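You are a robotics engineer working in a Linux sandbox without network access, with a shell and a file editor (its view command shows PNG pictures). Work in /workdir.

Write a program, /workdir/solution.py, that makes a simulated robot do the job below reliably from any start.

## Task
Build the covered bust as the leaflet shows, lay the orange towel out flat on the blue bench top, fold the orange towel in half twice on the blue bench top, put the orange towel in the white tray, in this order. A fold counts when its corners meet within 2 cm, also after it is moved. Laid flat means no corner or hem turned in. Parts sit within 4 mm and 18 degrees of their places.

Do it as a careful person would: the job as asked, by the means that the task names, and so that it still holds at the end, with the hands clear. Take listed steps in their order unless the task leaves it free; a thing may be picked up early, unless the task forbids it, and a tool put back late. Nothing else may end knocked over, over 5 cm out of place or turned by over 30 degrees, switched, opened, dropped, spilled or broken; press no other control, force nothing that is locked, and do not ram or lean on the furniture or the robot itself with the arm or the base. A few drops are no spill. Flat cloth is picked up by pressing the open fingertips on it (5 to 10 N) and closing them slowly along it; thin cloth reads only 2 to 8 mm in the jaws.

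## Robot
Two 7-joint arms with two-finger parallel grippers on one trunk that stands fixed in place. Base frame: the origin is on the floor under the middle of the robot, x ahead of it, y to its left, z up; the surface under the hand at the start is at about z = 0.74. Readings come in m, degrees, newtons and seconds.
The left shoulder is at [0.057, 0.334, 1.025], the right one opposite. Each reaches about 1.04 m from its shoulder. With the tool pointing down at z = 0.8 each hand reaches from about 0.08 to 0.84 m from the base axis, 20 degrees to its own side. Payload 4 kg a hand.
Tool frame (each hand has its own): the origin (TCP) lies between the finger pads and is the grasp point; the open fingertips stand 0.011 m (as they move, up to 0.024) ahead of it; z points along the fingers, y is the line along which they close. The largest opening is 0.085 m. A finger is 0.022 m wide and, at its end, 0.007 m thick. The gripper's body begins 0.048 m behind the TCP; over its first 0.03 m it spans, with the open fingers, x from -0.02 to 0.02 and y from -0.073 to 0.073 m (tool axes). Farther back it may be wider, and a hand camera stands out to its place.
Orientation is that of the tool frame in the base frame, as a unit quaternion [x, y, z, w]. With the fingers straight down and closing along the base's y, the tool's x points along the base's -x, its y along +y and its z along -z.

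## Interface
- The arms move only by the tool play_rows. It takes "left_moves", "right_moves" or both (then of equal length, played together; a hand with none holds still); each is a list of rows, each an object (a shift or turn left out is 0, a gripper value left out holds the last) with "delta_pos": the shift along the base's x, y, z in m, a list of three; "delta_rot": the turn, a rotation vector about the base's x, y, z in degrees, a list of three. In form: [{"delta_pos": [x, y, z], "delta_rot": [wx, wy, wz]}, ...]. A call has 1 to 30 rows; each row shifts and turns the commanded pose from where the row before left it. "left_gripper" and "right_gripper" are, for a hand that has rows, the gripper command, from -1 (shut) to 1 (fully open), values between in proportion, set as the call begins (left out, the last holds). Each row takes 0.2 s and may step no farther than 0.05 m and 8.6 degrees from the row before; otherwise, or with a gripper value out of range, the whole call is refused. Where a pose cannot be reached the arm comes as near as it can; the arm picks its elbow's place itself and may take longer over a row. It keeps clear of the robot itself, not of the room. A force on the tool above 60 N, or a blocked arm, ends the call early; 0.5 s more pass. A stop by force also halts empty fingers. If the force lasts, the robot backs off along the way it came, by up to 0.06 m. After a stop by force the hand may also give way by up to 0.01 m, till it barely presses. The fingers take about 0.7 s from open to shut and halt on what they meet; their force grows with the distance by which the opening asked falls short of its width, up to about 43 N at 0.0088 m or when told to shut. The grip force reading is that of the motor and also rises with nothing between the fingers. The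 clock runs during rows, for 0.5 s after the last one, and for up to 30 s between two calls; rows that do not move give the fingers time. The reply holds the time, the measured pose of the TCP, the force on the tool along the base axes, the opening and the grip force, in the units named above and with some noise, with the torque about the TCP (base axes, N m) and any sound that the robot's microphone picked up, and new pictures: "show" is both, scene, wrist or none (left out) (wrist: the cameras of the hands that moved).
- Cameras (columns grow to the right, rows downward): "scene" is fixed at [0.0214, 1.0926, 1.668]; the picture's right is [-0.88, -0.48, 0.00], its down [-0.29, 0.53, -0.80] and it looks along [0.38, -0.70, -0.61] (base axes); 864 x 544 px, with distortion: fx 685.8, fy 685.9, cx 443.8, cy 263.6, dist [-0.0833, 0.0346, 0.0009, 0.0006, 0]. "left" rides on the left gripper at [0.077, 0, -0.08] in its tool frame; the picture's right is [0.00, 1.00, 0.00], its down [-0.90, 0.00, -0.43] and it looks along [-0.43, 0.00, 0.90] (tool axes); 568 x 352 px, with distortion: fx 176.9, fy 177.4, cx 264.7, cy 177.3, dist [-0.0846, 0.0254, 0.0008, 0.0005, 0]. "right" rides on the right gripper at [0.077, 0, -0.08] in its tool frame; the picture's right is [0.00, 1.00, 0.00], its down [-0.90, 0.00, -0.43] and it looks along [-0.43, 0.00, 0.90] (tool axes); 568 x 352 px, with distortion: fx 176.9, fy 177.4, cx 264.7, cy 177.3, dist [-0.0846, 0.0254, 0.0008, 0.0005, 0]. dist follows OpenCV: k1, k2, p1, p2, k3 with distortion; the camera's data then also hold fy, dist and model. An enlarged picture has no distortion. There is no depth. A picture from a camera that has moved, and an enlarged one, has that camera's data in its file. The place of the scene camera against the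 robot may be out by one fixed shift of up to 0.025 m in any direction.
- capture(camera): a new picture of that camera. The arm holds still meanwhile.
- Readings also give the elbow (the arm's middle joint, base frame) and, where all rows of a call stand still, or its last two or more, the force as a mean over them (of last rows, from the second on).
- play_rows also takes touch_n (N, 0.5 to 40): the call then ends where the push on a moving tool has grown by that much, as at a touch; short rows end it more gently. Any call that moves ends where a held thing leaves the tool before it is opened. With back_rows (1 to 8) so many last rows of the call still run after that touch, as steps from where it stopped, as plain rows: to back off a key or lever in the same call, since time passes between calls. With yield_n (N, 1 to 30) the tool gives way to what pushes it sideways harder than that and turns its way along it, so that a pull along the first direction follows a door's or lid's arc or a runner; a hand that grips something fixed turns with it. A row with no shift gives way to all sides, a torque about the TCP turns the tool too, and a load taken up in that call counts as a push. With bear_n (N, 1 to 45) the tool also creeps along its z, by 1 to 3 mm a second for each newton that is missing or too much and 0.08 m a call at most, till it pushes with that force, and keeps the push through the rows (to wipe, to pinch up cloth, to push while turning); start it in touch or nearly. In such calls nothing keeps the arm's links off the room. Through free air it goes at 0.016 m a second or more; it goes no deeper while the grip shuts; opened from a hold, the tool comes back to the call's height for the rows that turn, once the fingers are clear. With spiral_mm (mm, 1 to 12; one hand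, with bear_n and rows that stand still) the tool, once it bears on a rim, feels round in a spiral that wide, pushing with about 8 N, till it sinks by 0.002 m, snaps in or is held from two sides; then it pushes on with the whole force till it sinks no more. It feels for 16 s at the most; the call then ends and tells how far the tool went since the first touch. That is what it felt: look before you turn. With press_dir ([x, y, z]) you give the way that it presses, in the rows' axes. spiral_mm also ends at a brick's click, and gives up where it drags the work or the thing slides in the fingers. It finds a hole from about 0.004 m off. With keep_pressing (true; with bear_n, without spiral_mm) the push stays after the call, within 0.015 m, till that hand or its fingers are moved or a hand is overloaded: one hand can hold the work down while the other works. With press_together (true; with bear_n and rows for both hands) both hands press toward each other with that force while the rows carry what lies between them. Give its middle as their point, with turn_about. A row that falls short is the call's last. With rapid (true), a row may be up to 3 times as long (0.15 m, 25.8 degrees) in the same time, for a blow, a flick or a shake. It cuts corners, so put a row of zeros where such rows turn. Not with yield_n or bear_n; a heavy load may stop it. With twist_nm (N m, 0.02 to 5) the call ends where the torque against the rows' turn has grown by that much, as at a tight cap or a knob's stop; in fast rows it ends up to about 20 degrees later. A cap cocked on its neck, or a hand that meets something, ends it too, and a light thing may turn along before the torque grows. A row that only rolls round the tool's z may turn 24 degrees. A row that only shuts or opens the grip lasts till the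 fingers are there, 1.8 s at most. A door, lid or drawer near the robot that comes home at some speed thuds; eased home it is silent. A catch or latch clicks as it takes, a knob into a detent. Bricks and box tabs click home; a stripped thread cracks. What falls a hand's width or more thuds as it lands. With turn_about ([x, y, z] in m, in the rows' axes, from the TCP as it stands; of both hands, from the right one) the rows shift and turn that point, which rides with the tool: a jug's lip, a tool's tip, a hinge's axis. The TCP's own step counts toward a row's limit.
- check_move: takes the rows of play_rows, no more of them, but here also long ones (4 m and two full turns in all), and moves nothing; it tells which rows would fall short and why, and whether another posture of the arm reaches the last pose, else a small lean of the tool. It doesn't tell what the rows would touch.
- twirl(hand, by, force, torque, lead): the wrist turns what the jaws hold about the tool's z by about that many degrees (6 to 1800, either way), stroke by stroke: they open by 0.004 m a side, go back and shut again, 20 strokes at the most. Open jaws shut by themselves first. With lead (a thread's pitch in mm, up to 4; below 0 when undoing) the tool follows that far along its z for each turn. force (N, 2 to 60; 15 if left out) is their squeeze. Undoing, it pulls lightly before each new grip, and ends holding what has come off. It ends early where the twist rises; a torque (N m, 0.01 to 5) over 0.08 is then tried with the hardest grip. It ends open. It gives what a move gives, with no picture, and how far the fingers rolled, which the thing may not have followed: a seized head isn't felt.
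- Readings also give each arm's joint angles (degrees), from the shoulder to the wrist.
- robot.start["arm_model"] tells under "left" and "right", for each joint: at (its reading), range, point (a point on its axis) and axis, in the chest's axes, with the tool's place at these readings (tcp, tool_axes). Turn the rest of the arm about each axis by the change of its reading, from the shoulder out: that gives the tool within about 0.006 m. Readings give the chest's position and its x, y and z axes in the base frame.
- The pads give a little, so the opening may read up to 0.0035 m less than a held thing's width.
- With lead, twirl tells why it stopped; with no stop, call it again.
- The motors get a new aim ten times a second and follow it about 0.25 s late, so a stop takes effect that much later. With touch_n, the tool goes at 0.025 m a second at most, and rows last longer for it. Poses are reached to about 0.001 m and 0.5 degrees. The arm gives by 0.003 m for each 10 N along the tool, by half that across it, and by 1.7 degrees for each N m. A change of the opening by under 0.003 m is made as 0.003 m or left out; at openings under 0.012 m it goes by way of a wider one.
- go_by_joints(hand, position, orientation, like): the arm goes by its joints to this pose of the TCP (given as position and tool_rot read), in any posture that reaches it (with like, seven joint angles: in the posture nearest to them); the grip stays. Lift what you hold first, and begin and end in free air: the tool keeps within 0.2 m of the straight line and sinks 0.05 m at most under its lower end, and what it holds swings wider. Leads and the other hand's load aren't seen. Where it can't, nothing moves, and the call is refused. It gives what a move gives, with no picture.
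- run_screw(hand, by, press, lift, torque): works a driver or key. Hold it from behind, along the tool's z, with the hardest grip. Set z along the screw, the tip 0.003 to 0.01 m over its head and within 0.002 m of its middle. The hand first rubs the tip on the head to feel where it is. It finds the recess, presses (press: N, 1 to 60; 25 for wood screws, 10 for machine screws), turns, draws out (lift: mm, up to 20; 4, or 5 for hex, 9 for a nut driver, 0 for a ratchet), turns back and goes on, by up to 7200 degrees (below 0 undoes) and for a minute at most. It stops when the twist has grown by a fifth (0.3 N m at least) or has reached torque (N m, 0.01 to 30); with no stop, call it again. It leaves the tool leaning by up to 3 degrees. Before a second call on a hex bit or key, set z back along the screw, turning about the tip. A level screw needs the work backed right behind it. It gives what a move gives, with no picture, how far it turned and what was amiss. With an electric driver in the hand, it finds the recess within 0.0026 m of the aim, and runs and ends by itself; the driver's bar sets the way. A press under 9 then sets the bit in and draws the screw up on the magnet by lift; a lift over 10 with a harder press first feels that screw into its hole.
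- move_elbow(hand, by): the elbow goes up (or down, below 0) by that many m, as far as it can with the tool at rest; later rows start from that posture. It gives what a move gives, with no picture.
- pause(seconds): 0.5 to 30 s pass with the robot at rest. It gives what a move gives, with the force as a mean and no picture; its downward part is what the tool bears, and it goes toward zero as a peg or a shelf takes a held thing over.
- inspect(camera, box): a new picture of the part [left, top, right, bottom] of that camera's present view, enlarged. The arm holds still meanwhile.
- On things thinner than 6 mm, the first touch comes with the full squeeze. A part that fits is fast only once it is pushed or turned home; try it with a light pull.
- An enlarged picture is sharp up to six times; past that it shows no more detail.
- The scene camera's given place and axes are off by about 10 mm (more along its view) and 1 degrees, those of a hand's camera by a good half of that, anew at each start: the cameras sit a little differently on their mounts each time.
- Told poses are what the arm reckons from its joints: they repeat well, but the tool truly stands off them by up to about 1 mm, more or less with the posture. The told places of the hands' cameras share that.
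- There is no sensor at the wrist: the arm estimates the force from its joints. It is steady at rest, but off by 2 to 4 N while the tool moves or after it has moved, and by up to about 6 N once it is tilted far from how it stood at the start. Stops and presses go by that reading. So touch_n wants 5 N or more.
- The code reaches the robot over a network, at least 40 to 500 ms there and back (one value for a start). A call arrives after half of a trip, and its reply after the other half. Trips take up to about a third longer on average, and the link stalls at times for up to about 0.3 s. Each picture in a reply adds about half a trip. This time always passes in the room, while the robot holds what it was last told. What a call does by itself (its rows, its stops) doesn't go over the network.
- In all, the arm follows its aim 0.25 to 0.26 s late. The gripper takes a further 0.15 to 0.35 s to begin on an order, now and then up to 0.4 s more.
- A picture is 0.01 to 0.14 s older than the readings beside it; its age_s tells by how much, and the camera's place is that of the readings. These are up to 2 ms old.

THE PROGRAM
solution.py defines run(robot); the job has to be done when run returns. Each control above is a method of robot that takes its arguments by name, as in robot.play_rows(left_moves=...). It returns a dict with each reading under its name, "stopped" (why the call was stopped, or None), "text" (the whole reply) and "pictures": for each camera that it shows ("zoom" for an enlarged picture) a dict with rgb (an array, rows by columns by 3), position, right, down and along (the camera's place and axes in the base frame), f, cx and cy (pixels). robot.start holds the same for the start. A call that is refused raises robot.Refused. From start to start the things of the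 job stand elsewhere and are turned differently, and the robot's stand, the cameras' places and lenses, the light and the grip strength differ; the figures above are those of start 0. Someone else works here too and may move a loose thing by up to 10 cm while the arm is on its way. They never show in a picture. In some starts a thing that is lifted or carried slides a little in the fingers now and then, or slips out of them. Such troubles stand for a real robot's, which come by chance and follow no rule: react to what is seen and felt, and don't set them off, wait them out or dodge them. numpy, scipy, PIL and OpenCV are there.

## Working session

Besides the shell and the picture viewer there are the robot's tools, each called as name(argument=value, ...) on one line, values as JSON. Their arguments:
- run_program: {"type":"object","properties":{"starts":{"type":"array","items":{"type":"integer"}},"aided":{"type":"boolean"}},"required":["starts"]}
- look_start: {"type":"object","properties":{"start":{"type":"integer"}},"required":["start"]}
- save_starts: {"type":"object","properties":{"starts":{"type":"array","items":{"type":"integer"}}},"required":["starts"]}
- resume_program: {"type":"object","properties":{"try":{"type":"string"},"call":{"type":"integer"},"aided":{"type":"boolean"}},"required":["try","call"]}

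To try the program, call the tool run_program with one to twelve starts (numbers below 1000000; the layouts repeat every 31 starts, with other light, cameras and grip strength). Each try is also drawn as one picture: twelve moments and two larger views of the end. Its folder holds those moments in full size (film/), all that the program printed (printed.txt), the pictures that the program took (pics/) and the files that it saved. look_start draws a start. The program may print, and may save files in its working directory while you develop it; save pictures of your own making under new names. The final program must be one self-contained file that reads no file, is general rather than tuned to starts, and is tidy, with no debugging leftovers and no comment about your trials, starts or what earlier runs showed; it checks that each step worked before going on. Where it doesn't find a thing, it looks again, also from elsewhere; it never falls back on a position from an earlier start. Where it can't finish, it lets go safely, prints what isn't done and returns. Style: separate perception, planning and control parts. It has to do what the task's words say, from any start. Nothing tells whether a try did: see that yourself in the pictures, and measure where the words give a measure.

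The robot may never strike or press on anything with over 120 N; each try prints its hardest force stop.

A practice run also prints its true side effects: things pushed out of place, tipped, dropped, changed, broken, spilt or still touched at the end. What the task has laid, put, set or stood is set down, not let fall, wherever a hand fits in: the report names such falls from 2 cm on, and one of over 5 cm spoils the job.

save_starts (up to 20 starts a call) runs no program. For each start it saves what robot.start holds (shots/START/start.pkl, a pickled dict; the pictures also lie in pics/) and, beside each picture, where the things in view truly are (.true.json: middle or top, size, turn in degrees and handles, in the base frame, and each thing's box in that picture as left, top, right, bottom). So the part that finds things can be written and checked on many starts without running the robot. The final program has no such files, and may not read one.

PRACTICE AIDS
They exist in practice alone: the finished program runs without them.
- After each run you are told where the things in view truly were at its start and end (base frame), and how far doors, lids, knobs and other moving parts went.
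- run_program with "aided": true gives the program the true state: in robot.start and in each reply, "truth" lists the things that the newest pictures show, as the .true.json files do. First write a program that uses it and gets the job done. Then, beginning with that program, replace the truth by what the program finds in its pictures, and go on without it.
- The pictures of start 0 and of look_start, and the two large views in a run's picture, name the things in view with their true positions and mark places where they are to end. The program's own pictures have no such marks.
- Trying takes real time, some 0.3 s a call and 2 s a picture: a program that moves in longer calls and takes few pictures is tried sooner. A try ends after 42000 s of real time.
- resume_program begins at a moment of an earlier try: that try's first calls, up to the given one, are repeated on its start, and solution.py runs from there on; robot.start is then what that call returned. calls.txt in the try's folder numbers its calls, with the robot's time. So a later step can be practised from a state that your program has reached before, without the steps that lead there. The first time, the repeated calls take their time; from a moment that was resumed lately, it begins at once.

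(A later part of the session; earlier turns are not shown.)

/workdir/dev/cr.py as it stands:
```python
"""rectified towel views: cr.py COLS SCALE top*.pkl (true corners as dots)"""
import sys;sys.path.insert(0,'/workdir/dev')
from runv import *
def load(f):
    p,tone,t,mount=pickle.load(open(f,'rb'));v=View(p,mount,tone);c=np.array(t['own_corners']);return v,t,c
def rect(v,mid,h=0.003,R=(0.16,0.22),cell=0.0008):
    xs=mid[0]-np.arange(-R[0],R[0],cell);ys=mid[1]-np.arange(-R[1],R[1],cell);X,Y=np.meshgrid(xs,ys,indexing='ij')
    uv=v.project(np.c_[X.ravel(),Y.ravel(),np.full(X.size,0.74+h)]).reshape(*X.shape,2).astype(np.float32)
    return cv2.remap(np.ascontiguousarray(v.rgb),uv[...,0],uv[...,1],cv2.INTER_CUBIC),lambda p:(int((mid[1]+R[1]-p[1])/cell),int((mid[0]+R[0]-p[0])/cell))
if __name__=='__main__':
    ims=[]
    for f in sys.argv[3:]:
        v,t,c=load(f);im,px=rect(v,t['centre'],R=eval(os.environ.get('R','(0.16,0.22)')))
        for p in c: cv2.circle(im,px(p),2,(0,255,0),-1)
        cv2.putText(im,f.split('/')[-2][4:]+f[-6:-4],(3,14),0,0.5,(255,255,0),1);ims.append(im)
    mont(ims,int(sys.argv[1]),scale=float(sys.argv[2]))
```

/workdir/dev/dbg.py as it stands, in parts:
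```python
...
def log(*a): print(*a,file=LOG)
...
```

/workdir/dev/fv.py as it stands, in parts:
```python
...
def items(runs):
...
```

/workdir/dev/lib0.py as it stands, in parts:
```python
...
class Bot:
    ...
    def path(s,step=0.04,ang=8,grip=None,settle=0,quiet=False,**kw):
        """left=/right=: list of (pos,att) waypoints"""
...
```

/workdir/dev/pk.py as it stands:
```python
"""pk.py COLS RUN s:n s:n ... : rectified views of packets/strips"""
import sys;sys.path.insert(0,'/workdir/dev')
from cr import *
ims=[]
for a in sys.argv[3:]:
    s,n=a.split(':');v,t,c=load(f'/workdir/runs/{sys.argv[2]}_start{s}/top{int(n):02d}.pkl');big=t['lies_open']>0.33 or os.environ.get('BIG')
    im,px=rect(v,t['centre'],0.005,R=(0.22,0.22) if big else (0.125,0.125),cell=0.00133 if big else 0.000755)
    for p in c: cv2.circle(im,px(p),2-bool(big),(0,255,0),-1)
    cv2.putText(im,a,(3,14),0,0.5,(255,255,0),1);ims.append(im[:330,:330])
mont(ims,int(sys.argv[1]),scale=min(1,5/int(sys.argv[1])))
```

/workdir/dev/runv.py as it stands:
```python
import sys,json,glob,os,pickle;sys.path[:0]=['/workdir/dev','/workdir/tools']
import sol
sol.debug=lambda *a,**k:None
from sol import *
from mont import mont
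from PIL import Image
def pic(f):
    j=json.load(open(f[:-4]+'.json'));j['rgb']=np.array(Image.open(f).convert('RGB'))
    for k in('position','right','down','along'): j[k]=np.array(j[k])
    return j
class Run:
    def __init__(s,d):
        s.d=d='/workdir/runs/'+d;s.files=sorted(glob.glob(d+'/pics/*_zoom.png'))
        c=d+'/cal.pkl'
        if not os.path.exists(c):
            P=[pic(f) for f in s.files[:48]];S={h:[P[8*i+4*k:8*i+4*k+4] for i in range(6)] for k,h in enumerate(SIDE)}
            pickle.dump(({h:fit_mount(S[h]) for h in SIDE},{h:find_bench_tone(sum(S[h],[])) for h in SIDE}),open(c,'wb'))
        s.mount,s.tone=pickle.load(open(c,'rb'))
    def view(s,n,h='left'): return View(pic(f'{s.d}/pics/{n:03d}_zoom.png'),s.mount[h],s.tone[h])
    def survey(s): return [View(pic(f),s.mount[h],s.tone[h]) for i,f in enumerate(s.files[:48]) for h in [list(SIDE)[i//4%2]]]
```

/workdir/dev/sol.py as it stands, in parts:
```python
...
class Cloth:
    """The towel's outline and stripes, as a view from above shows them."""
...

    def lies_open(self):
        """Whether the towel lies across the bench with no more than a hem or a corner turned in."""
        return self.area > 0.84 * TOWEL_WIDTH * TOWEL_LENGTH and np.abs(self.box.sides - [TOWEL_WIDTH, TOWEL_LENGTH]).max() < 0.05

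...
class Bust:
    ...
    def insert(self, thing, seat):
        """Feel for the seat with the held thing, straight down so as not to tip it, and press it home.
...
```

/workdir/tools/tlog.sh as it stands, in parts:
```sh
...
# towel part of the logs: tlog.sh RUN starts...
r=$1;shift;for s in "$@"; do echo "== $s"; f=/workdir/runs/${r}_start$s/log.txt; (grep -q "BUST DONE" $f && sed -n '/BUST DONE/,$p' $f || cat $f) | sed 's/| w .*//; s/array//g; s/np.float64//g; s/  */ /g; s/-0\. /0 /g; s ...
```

View /workdir/view/a.png

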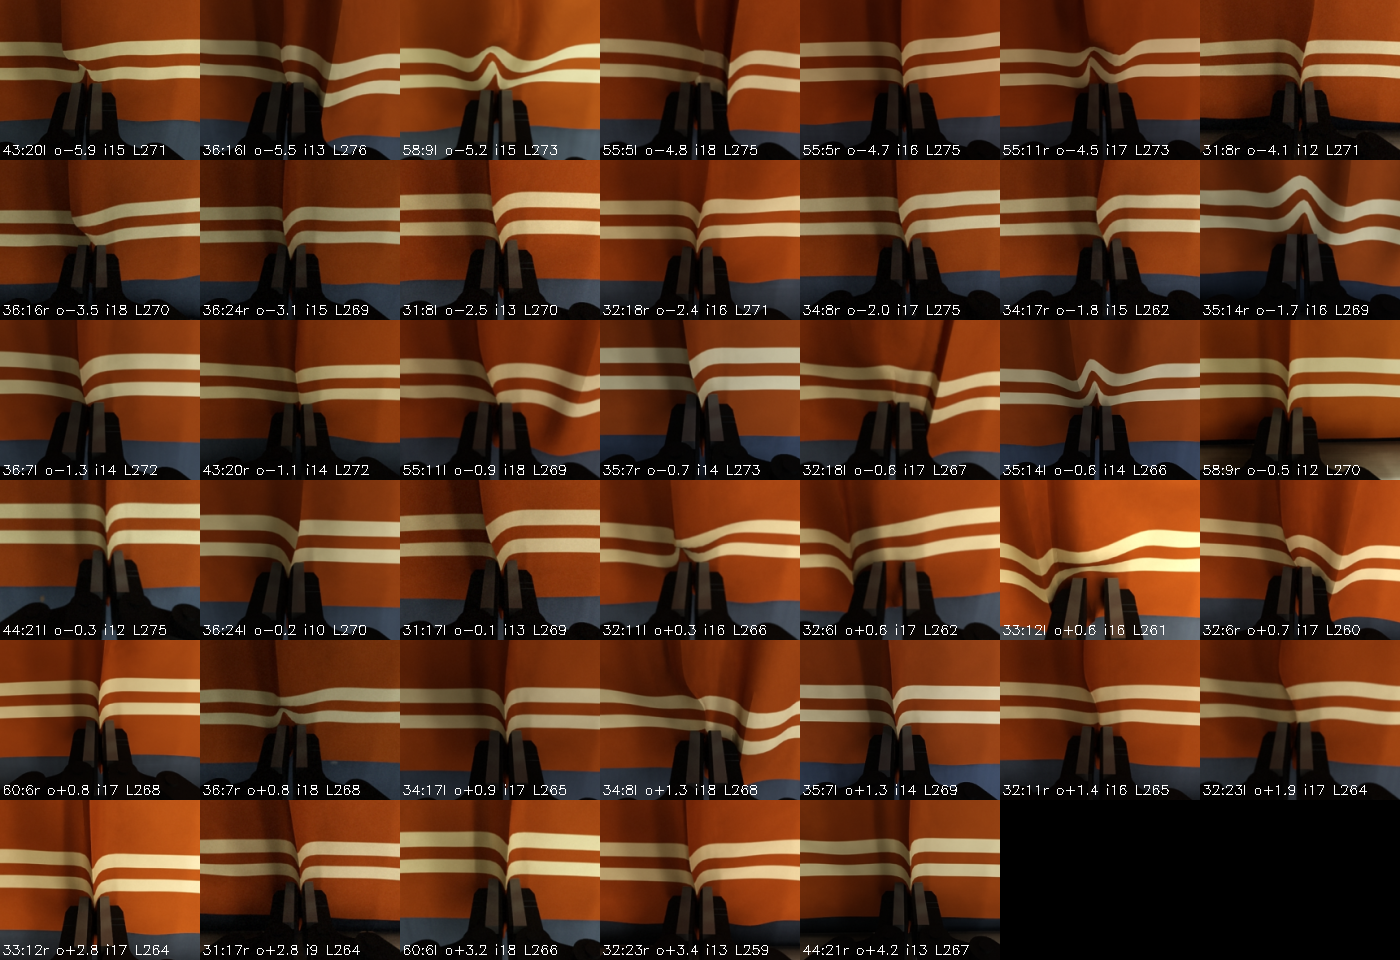

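```bash
cd /workdir && for a in 31:18 31:19 31:21 31:22 33:13 33:14 33:16 33:17 43:21 43:22 43:24 58:11 58:12 58:14 58:15 60:7 60:8 60:10 60:11 35:8 35:9 36:8 36:9 44:22 44:23; do echo -n "$a "; grep "VIEW${a#*:} " runs/108_start${a%:*}/log.txt | sed 's/.*VIEW[0-9]* //; s/area.*//'; done; python3 dev/pk.py 5 108 31:19 31:22 33:14 33:17 43:22 58:12 58:15 60:8 60:10 60:11 35:9 36:9 44:23 43:24 33:16
```

```text
31:18 [[337, 211, -10], [334, 205, -12], [384, -165, 4], [384, -160, 1]] open 0.5 top 24 PAIRS 7 
31:19 [[391, -175, 6], [383, -169, 13], [385, -169, 3], [385, -165, 1]] open 0.26 top 19 SPREAD 13 
31:21 [[520, -124, 5], [514, -130, 10], [513, -128, 2], [509, -127, 1]] open 0.26 top 16 SPREAD 12 
31:22 [[475, -438, 6], [474, -434, 7], [469, -428, 14], [479, -423, 30]] open 0.27 top 30 SPREAD 29 
33:13 [[398, 216, -23], [385, 209, -14], [430, -161, 2], [431, -157, 1]] open 0.5 top 18 PAIRS 17 
33:14 [[437, -174, 23], [429, -169, 4], [429, -173, 3], [430, -169, 1]] open 0.26 top 23 SPREAD 24 
33:16 [[575, -121, 22], [570, -127, 4], [574, -128, 3], [570, -126, 1]] open 0.27 top 22 SPREAD 22 
33:17 [[510, -600, 5], [506, -589, 8], [502, -593, 15], [508, -587, 27]] open 0.27 top 27 SPREAD 26 
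43:21 [[292, 214, -14], [284, 207, 1], [331, -165, 3], [330, -157, 1]] open 0.5 top 20 PAIRS 18 
43:22 [[342, -177, 14], [335, -167, 4], [333, -171, 2], [331, -163, 1]] open 0.26 top 17 SPREAD 22 
43:24 [[475, -124, 15], [467, -128, 4], [469, -132, 2], [461, -132, 1]] open 0.27 top 16 SPREAD 21 
58:11 [[326, -159, 4], [329, -155, 1], [297, 218, -14], [289, 212, 11]] open 0.51 top 19 PAIRS 27 
58:12 [[327, -167, 3], [329, -163, 1], [335, -166, 7], [333, -159, 5]] open 0.27 top 17 SPREAD 10 
58:14 [[475, -133, 3], [471, -131, 1], [474, -126, 6], [468, -126, 5]] open 0.27 top 15 SPREAD 10 
58:15 [[427, -532, 12], [435, -525, 26], [437, -535, 5], [429, -525, 7]] open 0.27 top 26 SPREAD 23 
60:7 [[482, -163, 1], [479, -158, 3], [442, 212, -17], [449, 211, -18]] open 0.5 top 25 PAIRS 7 
60:8 [[482, -167, 1], [478, -162, 5], [478, -164, 13], [490, -159, 26]] open 0.26 top 26 SPREAD 27 
60:10 [[618, -124, 1], [613, -127, 5], [615, -128, 12], [609, -117, 26]] open 0.26 top 26 SPREAD 27 
60:11 [[561, -535, 21], [560, -537, 15], [560, -530, 6], [565, -536, 5]] open 0.27 top 22 SPREAD 17 
35:8 [[381, 209, -5], [397, 210, -16], [437, -161, 1], [433, -158, 1]] open 0.5 top 26 PAIRS 19 
35:9 [[440, -161, 4], [451, -166, 10], [435, -163, 1], [431, -161, 1]] open 0.27 top 21 SPREAD 22 
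36:8 [[435, -163, 1], [429, -162, 1], [381, 210, 1], [385, 205, 0]] open 0.49 top 21 PAIRS 6 
36:9 [[434, -187, 1], [429, -185, 1], [427, -159, 3], [430, -156, 6]] open 0.27 top 28 SPREAD 32 
44:22 [[342, 213, -16], [339, 203, -13], [378, -164, 3], [380, -162, 1]] open 0.5 top 25 PAIRS 11 
44:23 [[373, -176, 8], [369, -167, 9], [379, -174, 2], [380, -172, 1]] open 0.27 top 18 SPREAD 14 
```

View /workdir/view/a.png

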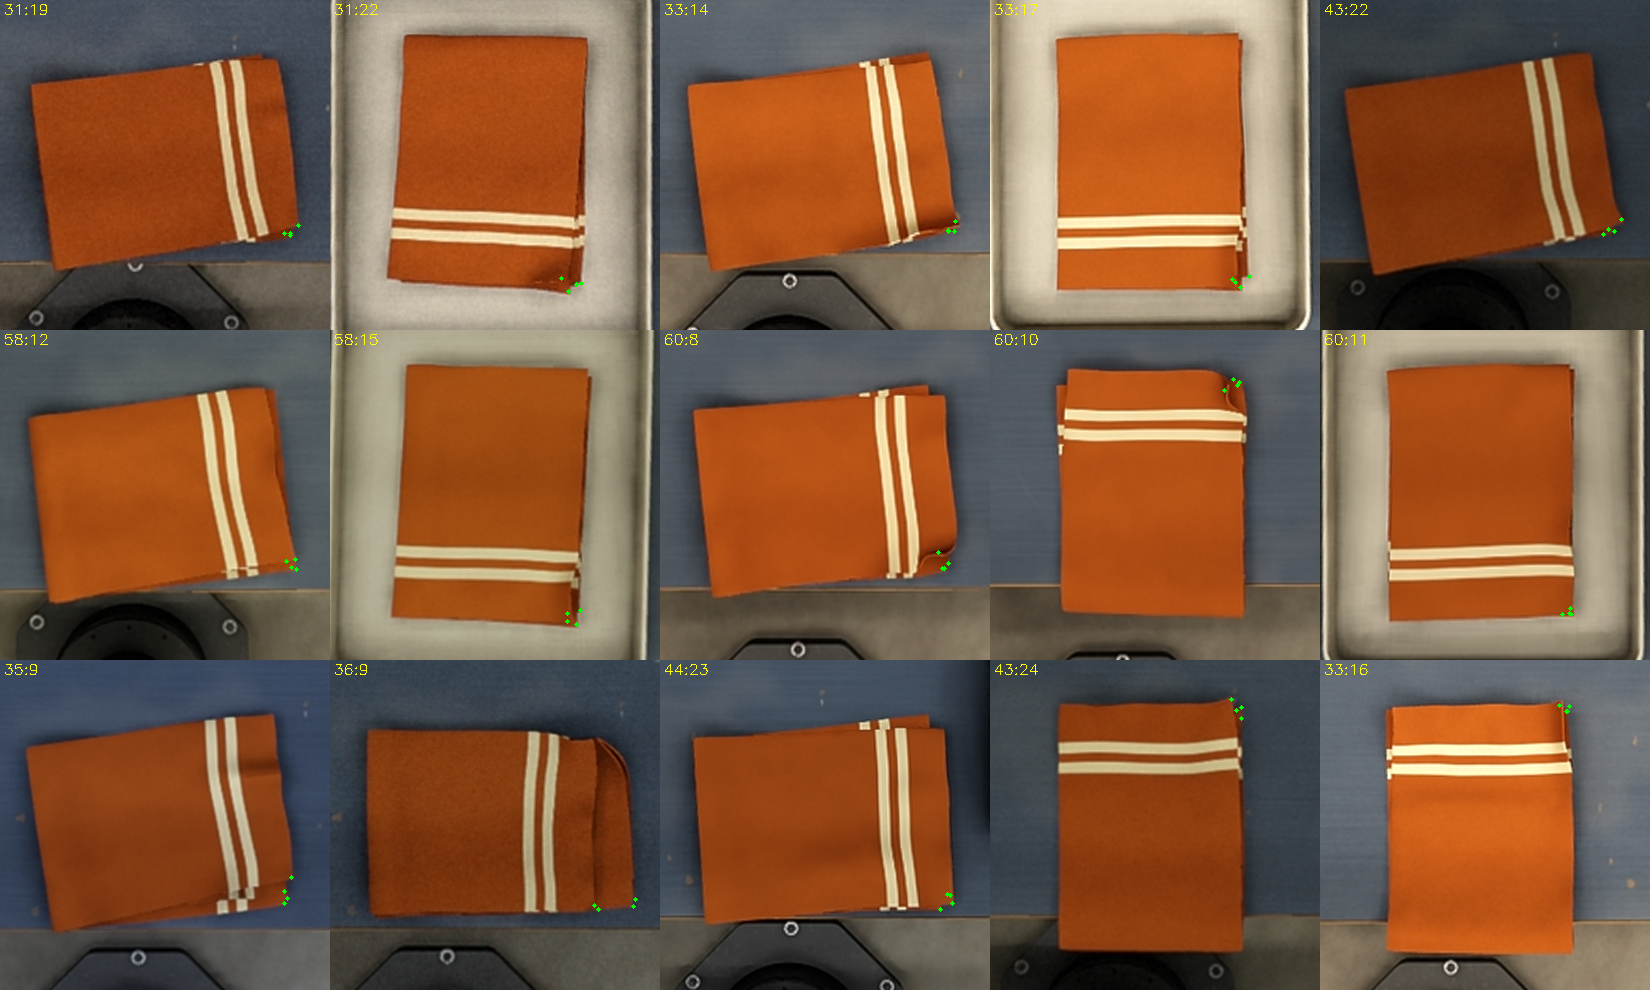

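```bash
cd /workdir && python3 - <<'E'
import re,glob,numpy as np
for f in sorted(glob.glob('runs/10[268]_start*/log.txt')):
    L=open(f).read().split('\n');V=[];ev=[]
    for l in L:
        if m:=re.search(r'VIEW(\d+) (\[\[.*\]\]) open ([\d.]+)',l): V.append((int(m[1]),np.array(eval(m[2])),float(m[3]),' '.join(ev)));ev=[]
        elif m:=re.search(r'laid inward \[\s*(\S+)\s+(\S+?)\s*\] outward \((\S+), (\S+)\) (\w+)',l):
            d=float(m[1])*float(m[3])+float(m[2])*float(m[4]);ev.append(('L' if m[3]=='1' else 'S')+('f' if d>0 else ''))
        elif 'trailed' in l: ev.append('T')
        elif 'FOLD 1' in l: ev.append('F1')
        elif 'FOLD 2' in l: ev.append('F2')
        elif 'STOW' in l: ev.append('stow')
    for i,v in enumerate(V):
        if 'F2' in v[3]:
            j=max(k for k in range(i) if 'F1' in V[k][3])-1;c=V[j][1];mid=c.mean(0)
            o=[int(np.argmax((c[:,0]-mid[0])*a+(c[:,1]-mid[1])*b)) for a,b in((1,1),(-1,1),(-1,-1),(1,-1))]
            hist=' '.join(x[3] for x in V[:j+1] if x[3])[-22:]
            st=[x for x in V[i+1:i+5] if 'stow' in x[3]]
            print(f[5:-8].ljust(12),hist.rjust(22),'flat FL,NL,NR,FR',c[o,2],'strip',V[i-1][1][o,2],'packet',v[1][o,2],'tray',st[0][1][o,2]-4 if st else '')
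E
```

```text
102_start1                          flat FL,NL,NR,FR [1 1 1 7] strip [0 1 2 1] packet [7 6 2 1] tray [6 5 2 1]
106_start0          T S Lf Lf F1 Lf flat FL,NL,NR,FR [17 13  1 17] strip [-14  11   2   1] packet [4 3 3 1] tray [6 3 2 1]
106_start12  L L L T Lf F1 Lf L T L flat FL,NL,NR,FR [ 4  3  1 10] strip [-23 -17   4   1] packet [10  6  1  1] tray 
106_start2                   T Sf S flat FL,NL,NR,FR [12  1  9  1] strip [-8  3 12  5] packet [11  9  9  2] tray 
106_start24     T Lf F1 L L T Lf Lf flat FL,NL,NR,FR [14  1  1 22] strip [-15 -11   2   1] packet [9 9 2 1] tray [10  8  1  1]
106_start27       T L F1 L T T Lf S flat FL,NL,NR,FR [ 2  9  1 21] strip [-2 11  3  1] packet [6 6 2 1] tray [6 5 2 1]
106_start3            T Lf Lf Sf Lf flat FL,NL,NR,FR [12 14  2 27] strip [-13  14   5   2] packet [8 6 4 2] tray [5 6 3 1]
106_start5               T L T Lf S flat FL,NL,NR,FR [15  1  1  1] strip [-14  -4   3   1] packet [21  8  2  1] tray 
106_start7    T Lf Lf F1 T T T L Lf flat FL,NL,NR,FR [15  6  3  2] strip [-16  12   5   1] packet [8 6 1 1] tray 
106_start9                   T S Lf flat FL,NL,NR,FR [13 16  1 14] strip [-13  16   2   1] packet [15  4  2  1] tray 
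106_start9        T S Lf F1 F2 T Lf flat FL,NL,NR,FR [16  5  1 11] strip [-13   7   3   1] packet [15  6  2  1] tray 
108_start31  T L Lf Lf Lf F1 L Lf S flat FL,NL,NR,FR [ 1  1  3 23] strip [-10 -12   4   1] packet [ 6 13  3  1] tray [ 2  3 10 26]
108_start33      T Lf Lf Lf T Lf Lf flat FL,NL,NR,FR [19  2  1 20] strip [-23 -14   2   1] packet [23  4  3  1] tray [ 1  4 11 23]
108_start35              T Lf Lf F1 flat FL,NL,NR,FR [14  1  1  9] strip [-16  -5   1   1] packet [10  4  1  1] tray 
108_start36               T S Lf Lf flat FL,NL,NR,FR [ 1  1  1 16] strip [0 1 1 1] packet [6 3 1 1] tray 
108_start43   S Lf Sf T Lf Lf Lf Lf flat FL,NL,NR,FR [ 8  8  2 15] strip [-14   1   3   1] packet [14  4  2  1] tray 
108_start44  T T T S Lf Lf Lf Lf Lf flat FL,NL,NR,FR [11  1  1 23] strip [-16 -13   3   1] packet [8 9 2 1] tray 
108_start58              T T L S Lf flat FL,NL,NR,FR [10 10  4 17] strip [-14  11   4   1] packet [7 5 3 1] tray [ 1  3  8 22]
108_start60                 S Lf Lf flat FL,NL,NR,FR [16  1  1 16] strip [-18 -17   3   1] packet [26 13  5  1] tray [ 1  2 11 17]
```

```bash
cd /workdir; BIG=1 python3 dev/pk.py 5 108 31:6 32:5 32:14 32:15 34:4 34:5 34:13 36:4 36:5 36:15 43:14 43:17 44:11 44:14 44:17 58:6 60:5 35:20 35:13 33:11; for a in 31:6 32:5 32:14 32:15 34:4 34:5 34:13 36:4 36:5 36:15 43:14 43:17 44:11 44:14 44:17 58:6 60:5; do echo -n "$a "; grep "VIEW${a#*:} " runs/108_start${a%:*}/log.txt | sed 's/.*VIEW[0-9]* //; s/whole True//'; done
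```

```text
31:6 [[418, 151, 10], [682, 141, 16], [700, -184, 2], [432, -185, 1]] open 0.9 top 17 area 0.89  misfit 17 sides [274.5 356.5 259.7 326.6]
32:5 [[412, 55, 3], [580, -26, 2], [690, -305, 12], [421, -311, 10]] open 0.93 top 16 area 0.93  misfit 64 sides [263.3 371.7 276.6 358.9]
32:14 [[384, 35, 1], [579, -76, 2], [683, -314, 10], [414, -329, 3]] open 0.92 top 17 area 0.93  misfit 42 sides [306.8 409.6 273.8 281.7]
32:15 [[668, 5, 19], [411, 5, 1], [410, -370, 1], [666, -366, 18]] open 0.96 top 19 area 0.98  misfit 7 sides [264.3 373.8 269.8 374. ]
34:4 [[411, 103, 1], [590, -25, 18], [691, -261, 8], [418, -265, 1]] open 0.92 top 22 area 0.91  misfit 38 sides [304.  405.4 275.4 273.4]
34:5 [[679, 64, 18], [417, 62, 1], [415, -313, 1], [672, -305, 25]] open 0.99 top 25 area 1.00  misfit 13 sides [271.6 374.  277.3 374. ]
34:13 [[706, 47, 13], [440, 74, 1], [416, -302, 1], [675, -302, 23]] open 0.96 top 23 area 0.96  misfit 8 sides [266.3 374.6 272.1 356.5]
36:4 [[461, -272, 1], [730, -265, 15], [731, 102, 10], [473, 92, 15]] open 0.98 top 15 area 1.00  misfit 11 sides [272.5 371.3 275.3 373.4]
36:5 [[462, -295, 1], [731, -287, 15], [732, 81, 9], [474, 71, 15]] open 0.99 top 15 area 1.00  misfit 12 sides [270.4 374.7 273.3 377.4]
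36:15 [[466, 98, 3], [739, 80, 1], [730, -280, 11], [462, -273, 1]] open 0.98 top 13 area 0.99  misfit 9 sides [274.8 374.8 272.8 366.2]
43:14 [[661, 149, 15], [393, 171, 11], [367, -201, 5], [642, -196, 5]] open 0.98 top 16 area 0.98  misfit 14 sides [260.8 378.5 278.8 363.2]
43:17 [[399, 178, 10], [652, 149, 15], [631, -220, 14], [366, -186, 11]] open 0.98 top 18 area 1.00  misfit 8 sides [269.3 375.1 274.6 373.4]
44:11 [[424, 221, 2], [677, 194, 19], [682, -160, 14], [413, -150, 1]] open 0.99 top 19 area 1.00  misfit 11 sides [273.1 374.  276.6 371.8]
44:14 [[686, 209, 13], [423, 204, 1], [415, -168, 1], [684, -162, 16]] open 1.0 top 16 area 1.01  misfit 12 sides [275.4 374.3 278.1 375.1]
44:17 [[427, 229, 1], [673, 189, 23], [682, -159, 13], [411, -148, 1]] open 1.0 top 23 area 1.00  misfit 22 sides [272.4 377.7 277.4 371.6]
58:6 [[639, -303, 4], [369, -303, 4], [359, 59, 1], [627, 59, 1]] open 0.98 top 13 area 0.98  misfit 12 sides [272.1 365.1 274.2 373.9]
60:5 [[515, -313, 1], [759, -287, 23], [787, 48, 25], [528, 59, 12]] open 0.97 top 25 area 0.97  misfit 20 sides [268.5 374.4 273.5 360.9]
```

View /workdir/view/a.png

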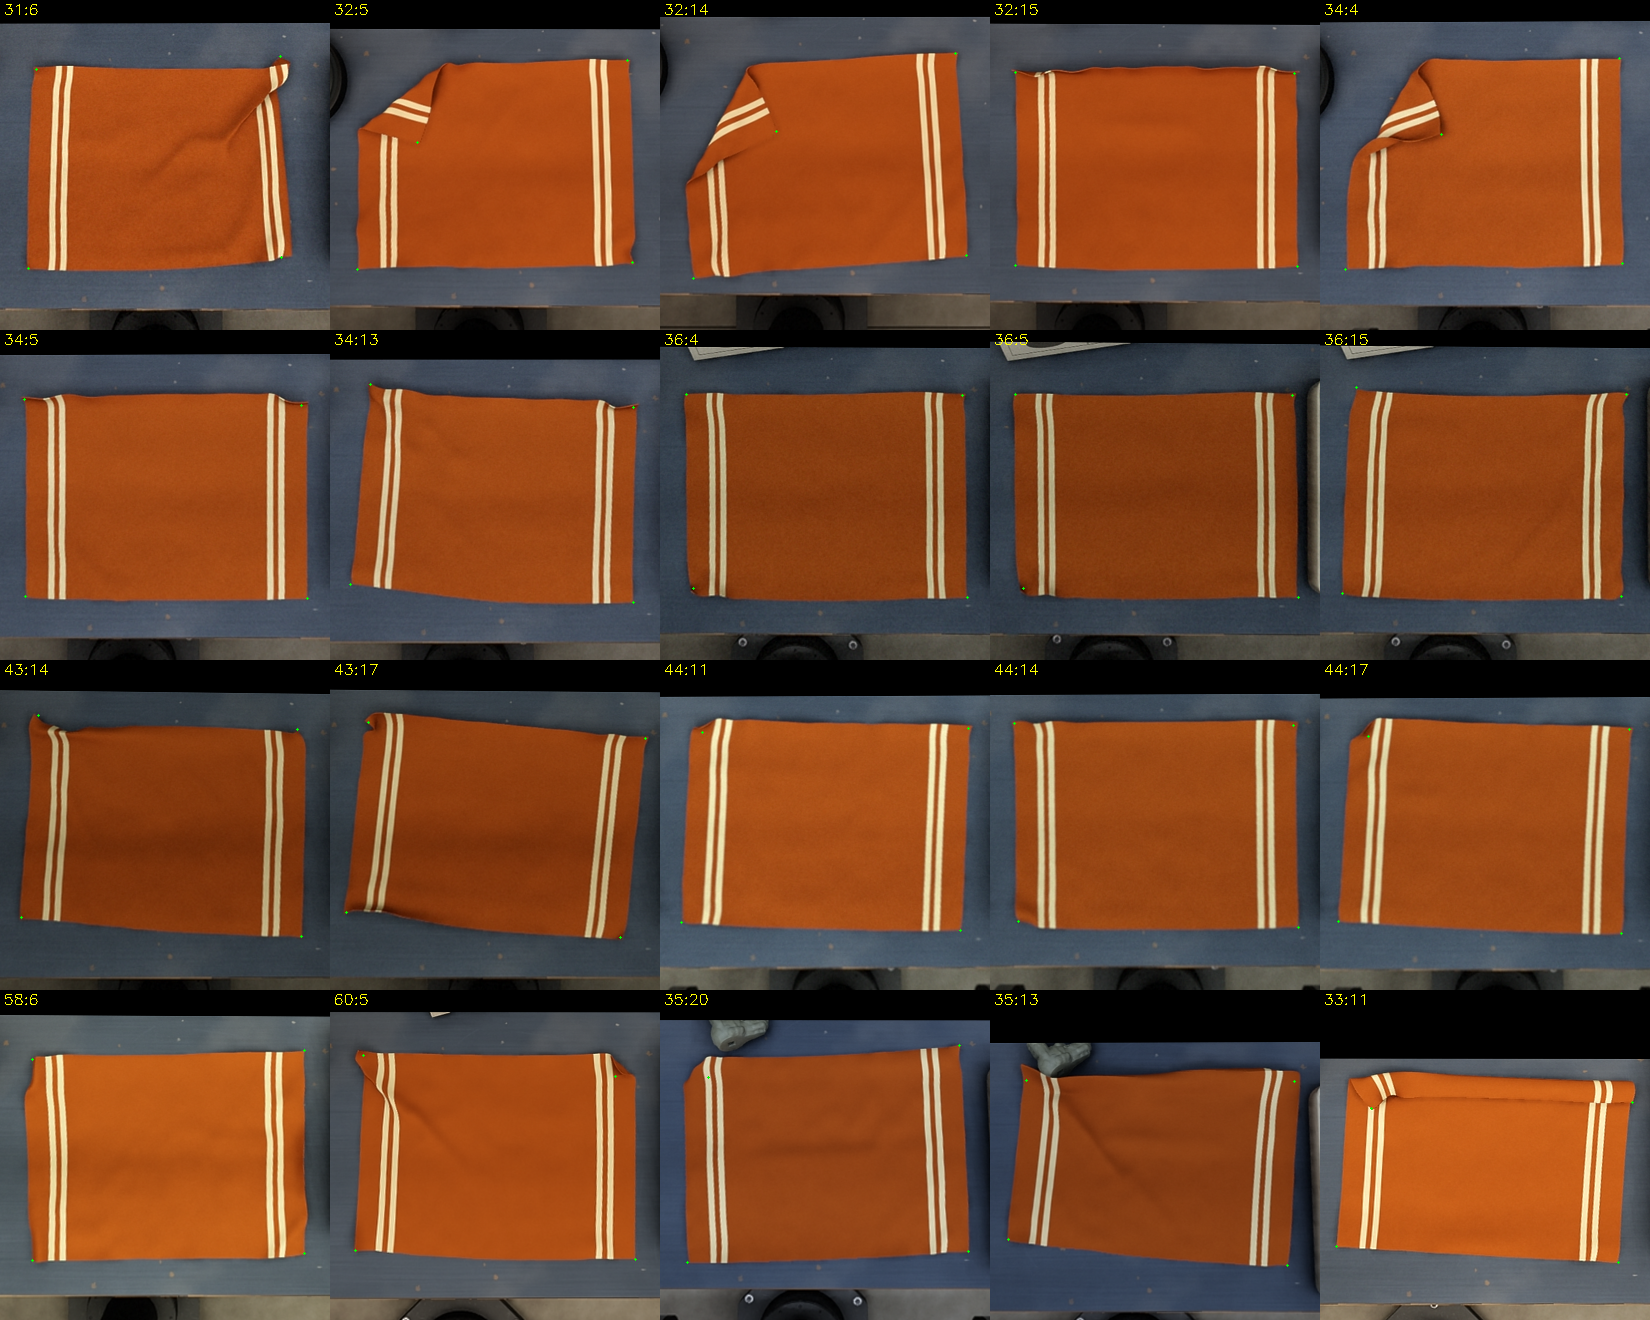

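```bash
cd /workdir && python3 - <<'E'
import re,glob,collections
seen={}
for f in sorted(glob.glob('runs/*_start*/log.txt')):
    t=open(f).read()
    if 'surveyed' not in t or 'BUST DONE' not in t: continue
    t=t.split('BUST DONE')[0];s=int(f.split('start')[1].split('/')[0]);ev=[];cur=None
    for l in t.split('\n'):
        if m:=re.search(r'sight (\w+)',l): cur=m[1] if m[1]!='stand' else cur
        if 'LOST' in l: ev.append('lost-'+cur)
        elif re.search(r'righting \(',l): ev.append('R')
        elif 'passed its limit' in l: ev.append('F'+re.search(r'at (\d+) N',l)[1])
        elif 'BUST FAILED' in l: ev.append('FAIL')
    seen.setdefault(s,[]).append((f[5:8],' '.join(ev)))
for s,v in sorted(seen.items()): print(s,len(v),[x for x in v if x[1]])
E
python3 dev/pk.py 5 108 38:3 38:4 38:10 38:20 44:1 44:2 44:3 31:11 31:13 55:8; grep -A1 "pinched" runs/108_start38/log.txt | grep pinched | sed 's/| w.*//' | head -20 | cut -c1-120
```

```text
0 2 [('057', 'lost-head R')]
1 4 []
2 3 []
3 4 [('087', 'lost-cover'), ('106', 'lost-cover FAIL')]
4 2 []
5 5 [('042', 'R R R'), ('087', 'lost-plinth'), ('106', 'lost-plinth')]
6 1 [('087', 'lost-head lost-cover')]
7 2 []
8 1 []
9 3 []
10 2 [('042', 'lost-neck R lost-cover')]
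11 1 []
12 5 []
13 2 []
14 1 []
15 1 []
16 1 []
17 1 []
18 1 []
24 1 []
27 1 []
29 1 [('106', 'R')]
31 1 []
32 1 []
33 1 []
34 1 []
35 1 [('108', 'lost-neck R FAIL')]
36 1 [('108', 'R R')]
38 1 []
43 1 []
44 1 [('108', 'lost-neck R R F67 R F90 F86 R F79 F75 R F68 F68 FAIL')]
55 1 []
58 1 []
60 1 [('108', 'lost-plinth')]
#149 t281 pinched [('left', array([123.3,  -0. ,   0. ]), 2.3)] 
#165 t323 pinched [('left', array([105.2,  -0. ,   0. ]), 2.0), ('right', array([-234.7,   -0. ,    0. ]), 2.3)] 
#192 t388 pinched [('left', array([282.9,   0. ,  -0. ]), 0.0)] 
#209 t419 pinched [('left', array([275.6,   0. ,  -0. ]), 0.0)] 
#226 t450 pinched [('left', array([269.2,  -0. ,  -0. ]), 0.0)] 
#243 t482 pinched [('left', array([262.,  -0.,  -0.]), 0.0)] 
#261 t516 pinched [('left', array([1.4, 0. , 0. ]), 1.3)] 
#279 t550 pinched [('left', array([256.9,   1.8,   7.8]), 0.0)] 
#296 t581 pinched [('left', array([74.1,  0. ,  0. ]), 0.0)] 
#315 t616 pinched [('right', array([-216.4,   -6.4,    4.7]), 0.0)] 
#332 t649 pinched [('left', array([66.5,  0. ,  0. ]), 0.0)] 
#349 t682 pinched [('left', array([65.4,  0. ,  0. ]), 0.0)] 
#366 t715 pinched [('left', array([59.2,  0. ,  0. ]), 0.0)] 
#383 t748 pinched [('left', array([55.7,  0. ,  0. ]), 0.0)] 
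#400 t780 pinched [('left', array([49.8,  0. ,  0. ]), 0.0)] 
#417 t814 pinched [('left', array([42.5,  0. ,  0. ]), 0.0)] 
#434 t845 pinched [('left', array([218.3,   6.3,   5. ]), 1.3)] 
#451 t874 pinched [('left', array([215.2,  -0. ,  -0. ]), 0.0)] 
#471 t904 pinched [('left', array([99.6, -0. ,  0. ]), 0.0)] 
#491 t936 pinched [('left', array([101.2,  -0. ,   0. ]), 0.0)] 
```

View /workdir/view/a.png

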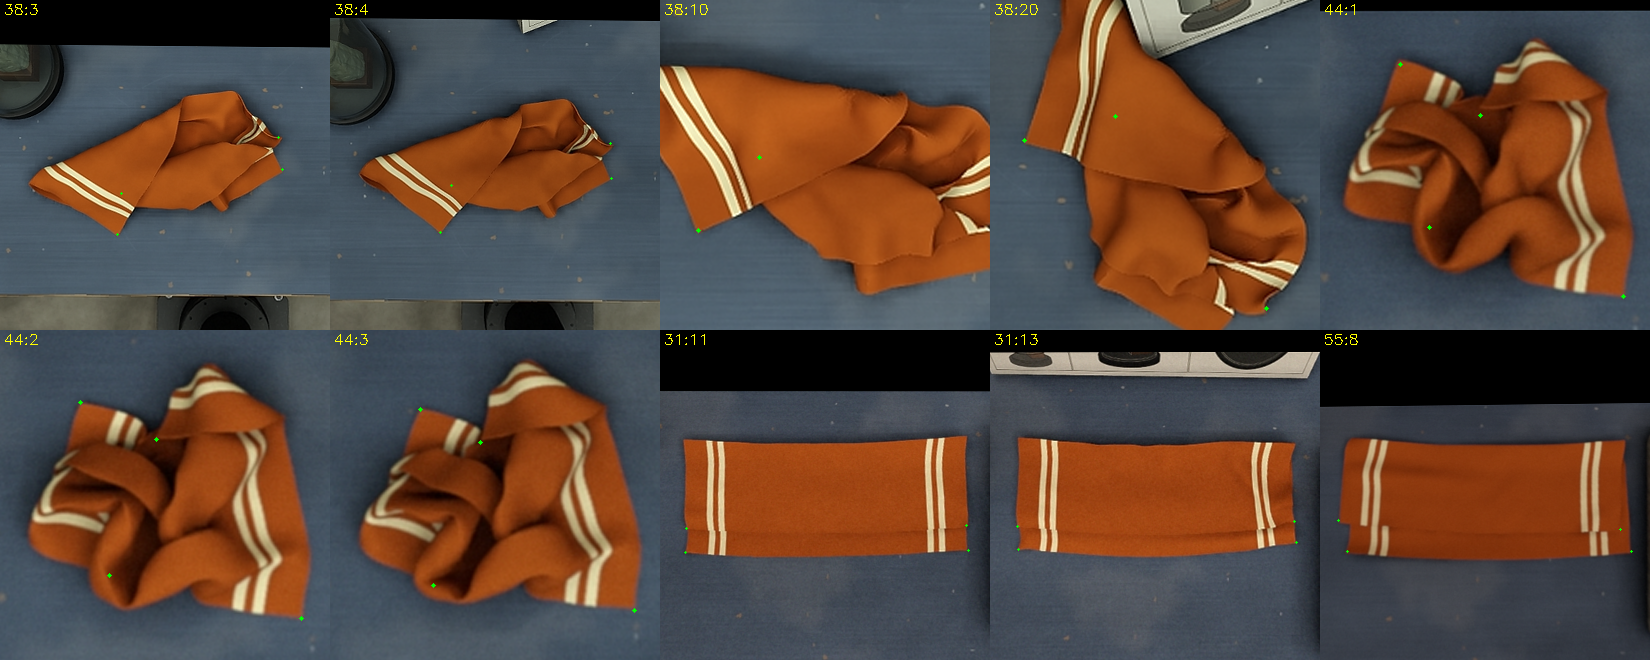

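```bash
cd /workdir && cat > tools/lays.py <<'E'
import re,glob,sys,numpy as np,collections
R=collections.defaultdict(list)
for r in sys.argv[1:]:
  for f in sorted(glob.glob(f'/workdir/runs/{r}_start*/log.txt')):
    V=[];ev=[]
    for l in open(f):
        if m:=re.search(r'VIEW(\d+) (\[\[.*\]\]) open ([\d.]+).*misfit (\w+) sides \[(.*)\]',l):
            s=np.array(m[5].split(),float);V.append(dict(c=np.array(eval(m[2])),a=float(m[3]),m=float(m[4]),s=np.abs(s-[274,375]*2).max(),ev=' '.join(ev)));ev=[]
        elif m:=re.search(r'laid inward \[\s*(\S+)\s+(\S+?)\s*\] outward \((\S+), (\S+)\) (\w+)',l):
            d=float(m[1])*float(m[3])+float(m[2])*float(m[4]);ev.append(('L' if m[3]=='1' else 'S')+('f' if d>0 else ''))
        elif 'trailed' in l: ev.append('T')
        elif m:=re.search(r'dragged from side (\d)',l): ev.append('d')
        elif 'ironed' in l: ev.append('i')
        elif 'FOLD' in l or 'left the tool' in l: ev.append('X')
    for i in range(1,len(V)):
        e=V[i]['ev']
        if e in('L','Lf','S','Sf'):
            j=i
            while j+1<len(V) and V[j+1]['ev'] in('d','i') and j<i+1: j+=1
            R[e,'open' if V[i-1]['a']>0.88 else 'mid' if V[i-1]['a']>0.6 else 'low'].append((V[i],V[j]))
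for k,v in sorted(R.items()):
    fl=lambda x,t:x['m']<t and x['s']<8
    print(k,len(v),'>88: %d'%sum(a['a']>.88 for a,b in v),'| flat8 %d +drag %d'%(sum(fl(a,8) for a,b in v),sum(fl(b,8) for a,b in v)),'| flat14 %d +drag %d'%(sum(fl(a,14) for a,b in v),sum(fl(b,14) for a,b in v)),'| maxz',[int(b['c'][:,2].max()) for a,b in v if b['a']>.96][:22])
E
python3 tools/lays.py 057 087 102 106 108
```

```text
('L', 'low') 109 >88: 7 | flat8 0 +drag 2 | flat14 2 +drag 5 | maxz [8, 13, 12, 12, 5]
('L', 'mid') 17 >88: 10 | flat8 2 +drag 5 | flat14 4 +drag 8 | maxz [3, 7, 18, 20, 11, 14, 1, 9, 4, 1]
('L', 'open') 15 >88: 11 | flat8 0 +drag 3 | flat14 2 +drag 5 | maxz [13, 10, 25, 13, 14, 8, 9, 12]
('Lf', 'low') 126 >88: 36 | flat8 16 +drag 17 | flat14 22 +drag 25 | maxz [20, 1, 15, 24, 17, 17, 21, 29, 18, 10, 17, 13, 20, 12, 15, 16, 15, 16, 11, 17, 20, 16]
('Lf', 'mid') 68 >88: 46 | flat8 12 +drag 16 | flat14 22 +drag 30 | maxz [10, 14, 13, 15, 18, 19, 12, 14, 10, 21, 19, 7, 17, 16, 15, 13, 20, 16, 16, 22, 17, 15]
('Lf', 'open') 56 >88: 54 | flat8 18 +drag 22 | flat14 30 +drag 37 | maxz [16, 15, 18, 4, 18, 8, 21, 15, 18, 16, 14, 14, 16, 13, 16, 17, 19, 16, 18, 16, 18, 20]
('S', 'low') 46 >88: 22 | flat8 1 +drag 3 | flat14 2 +drag 7 | maxz [7, 13, 5, 19, 15, 11, 13, 2, 15, 3, 4, 23, 4, 4]
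('S', 'mid') 23 >88: 10 | flat8 0 +drag 1 | flat14 0 +drag 2 | maxz [10, 14, 21, 14]
('Sf', 'low') 10 >88: 0 | flat8 0 +drag 0 | flat14 0 +drag 0 | maxz []
('Sf', 'mid') 4 >88: 2 | flat8 0 +drag 0 | flat14 0 +drag 1 | maxz [18]
```

```bash
cd /workdir && cat > /tmp/b.py <<'E'
import glob,sys,re
sys.path.insert(0,'/workdir/dev')
from cr import *
out=[]
for f in sorted(glob.glob('/workdir/runs/10[68]_start*/top*.pkl')):
    v,t,c=load(f)
    if t['lies_open']<0.95: continue
    cl=Cloth(v,np.array(t['centre']));q,m=cl.quadrilateral;s=np.abs(np.linalg.norm(q-np.roll(q,1,0),axis=1)-[.274,.375]*2).max()
    if m>0.016 or s>0.012: continue
    o=np.linalg.norm(q[:,None]-c[:,:2],axis=2).argmin(1);d=np.linalg.norm(q-c[o,:2],axis=1)*1000;z=(c[o,2]-.74)*1000;k=d.argmax()
    out.append((round(m*1000),round(s*1000),f[17:-4].replace('_start',' ').replace('/top',':'),t['lies_open'],round(d[k]),round(z[k])))
for o in sorted(out): print(*o,end=' | ')
E
python3 /tmp/b.py
```

```text
3 2  2:10 1.0 6 12 | 3 4  34:08 1.0 5 16 | 4 1  7:12 1.0 5 15 | 4 2  32:18 1.0 5 16 | 4 3  43:20 1.0 7 15 | 4 5  27:12 0.97 11 21 | 4 5  35:07 1.0 7 14 | 4 5  58:09 1.0 9 17 | 5 2  12:04 1.0 5 13 | 5 2  32:23 0.98 12 18 | 5 2  36:07 1.0 6 16 | 5 2  55:05 1.0 5 1 | 5 3  0:08 0.98 7 1 | 5 3  12:22 1.0 8 10 | 5 3  3:10 0.99 14 27 | 5 3  5:09 1.0 11 15 | 5 5  24:03 0.99 8 21 | 5 6  33:12 0.96 10 20 | 5 6  36:23 1.0 8 12 | 5 7  34:14 0.98 5 23 | 5 7  36:24 0.97 9 12 | 5 8  55:11 1.0 4 1 | 6 2  60:06 1.0 10 16 | 6 3  44:21 1.0 13 23 | 6 4  9:11 1.0 11 16 | 6 4  9:15 0.99 8 16 | 6 5  34:17 0.99 8 11 | 6 6  31:08 0.96 8 18 | 6 6  36:16 0.99 9 1 | 6 7  12:14 1.0 4 1 | 6 7  29:06 0.98 12 10 | 6 7  7:04 0.98 15 18 | 6 8  32:06 0.97 10 20 | 7 2  27:03 0.98 6 4 | 7 2  35:05 1.0 5 15 | 7 3  31:17 1.0 15 23 | 7 3  35:14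 1.0 7 1 | 7 4  32:11 0.98 9 17 | 7 6  0:13 1.0 9 17 | 7 7  13:13 0.99 9 1 | 7 9  32:22 0.99 13 18 | 7 10  32:15 0.96 11 18 | 8 2  24:17 1.0 14 22 | 8 2  43:18 0.99 17 16 | 8 4  13:12 0.99 10 18 | 8 4  43:19 0.99 17 16 | 8 5  43:17 0.98 17 15 | 8 6  60:03 0.97 7 1 | 8 9  3:09 1.0 9 1 | 8 10  32:16 0.97 11 18 | 8 10  32:17 0.96 12 18 | 9 3  24:16 1.0 14 21 | 9 3  2:04 0.98 14 18 | 9 7  43:15 0.99 12 5 | 9 8  36:22 0.98 21 24 | 9 9  36:15 0.98 11 1 | 9 10  31:16 1.0 18 1 | 10 5  44:18 0.99 13 18 | 10 5  60:04 0.98 8 1 | 10 6  34:16 0.98 15 9 | 11 3  44:11 0.99 23 19 | 11 4  36:04 0.98 16 15 | 11 4  44:14 1.0 10 1 | 11 5  44:13 0.99 24 19 | 11 5  44:15 1.0 10 1 | 11 5  58:08 1.0 10 4 | 11 9  12:20 0.97 16 12 | 12 3  29:23 1.0 24 13 | 12 3  2:09 0.98 12 4 | 12 3  44:20 1.0 13 23 | 12 4  12:21 1.0 15 12 | 12 4  29:24 1.0 24 13 | 12 4  36:05 0.99 16 15 | 12 8  29:21 0.98 20 21 | 12 9  27:11 0.96 29 29 | 13 3  12:28 1.0 17 12 | 13 3  29:22 1.0 24 13 | 13 3  34:05 0.99 20 25 | 13 3  34:06 0.97 19 25 | 13 3  44:16 0.98 11 1 | 13 4  34:07 0.99 19 25 | 13 4  7:11 1.0 18 23 | 13 4  9:10 0.99 19 19 | 13 5  12:29 1.0 17 12 | 13 5  35:24 0.99 28 1 | 13 6  3:08 0.99 27 1 | 13 11  58:06 0.98 13 1 | 13 11  7:09 0.96 18 23 | 14 1  44:12 0.99 25 19 | 14 4  9:09 0.97 22 20 | 14 6  35:22 0.99 37 1 | 14 7  35:21 1.0 36 1 | 14 8  29:20 0.98 28 13 | 15 4  7:10 1.0 20 24 | 15 6  35:20 0.99 39 1 | 
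```

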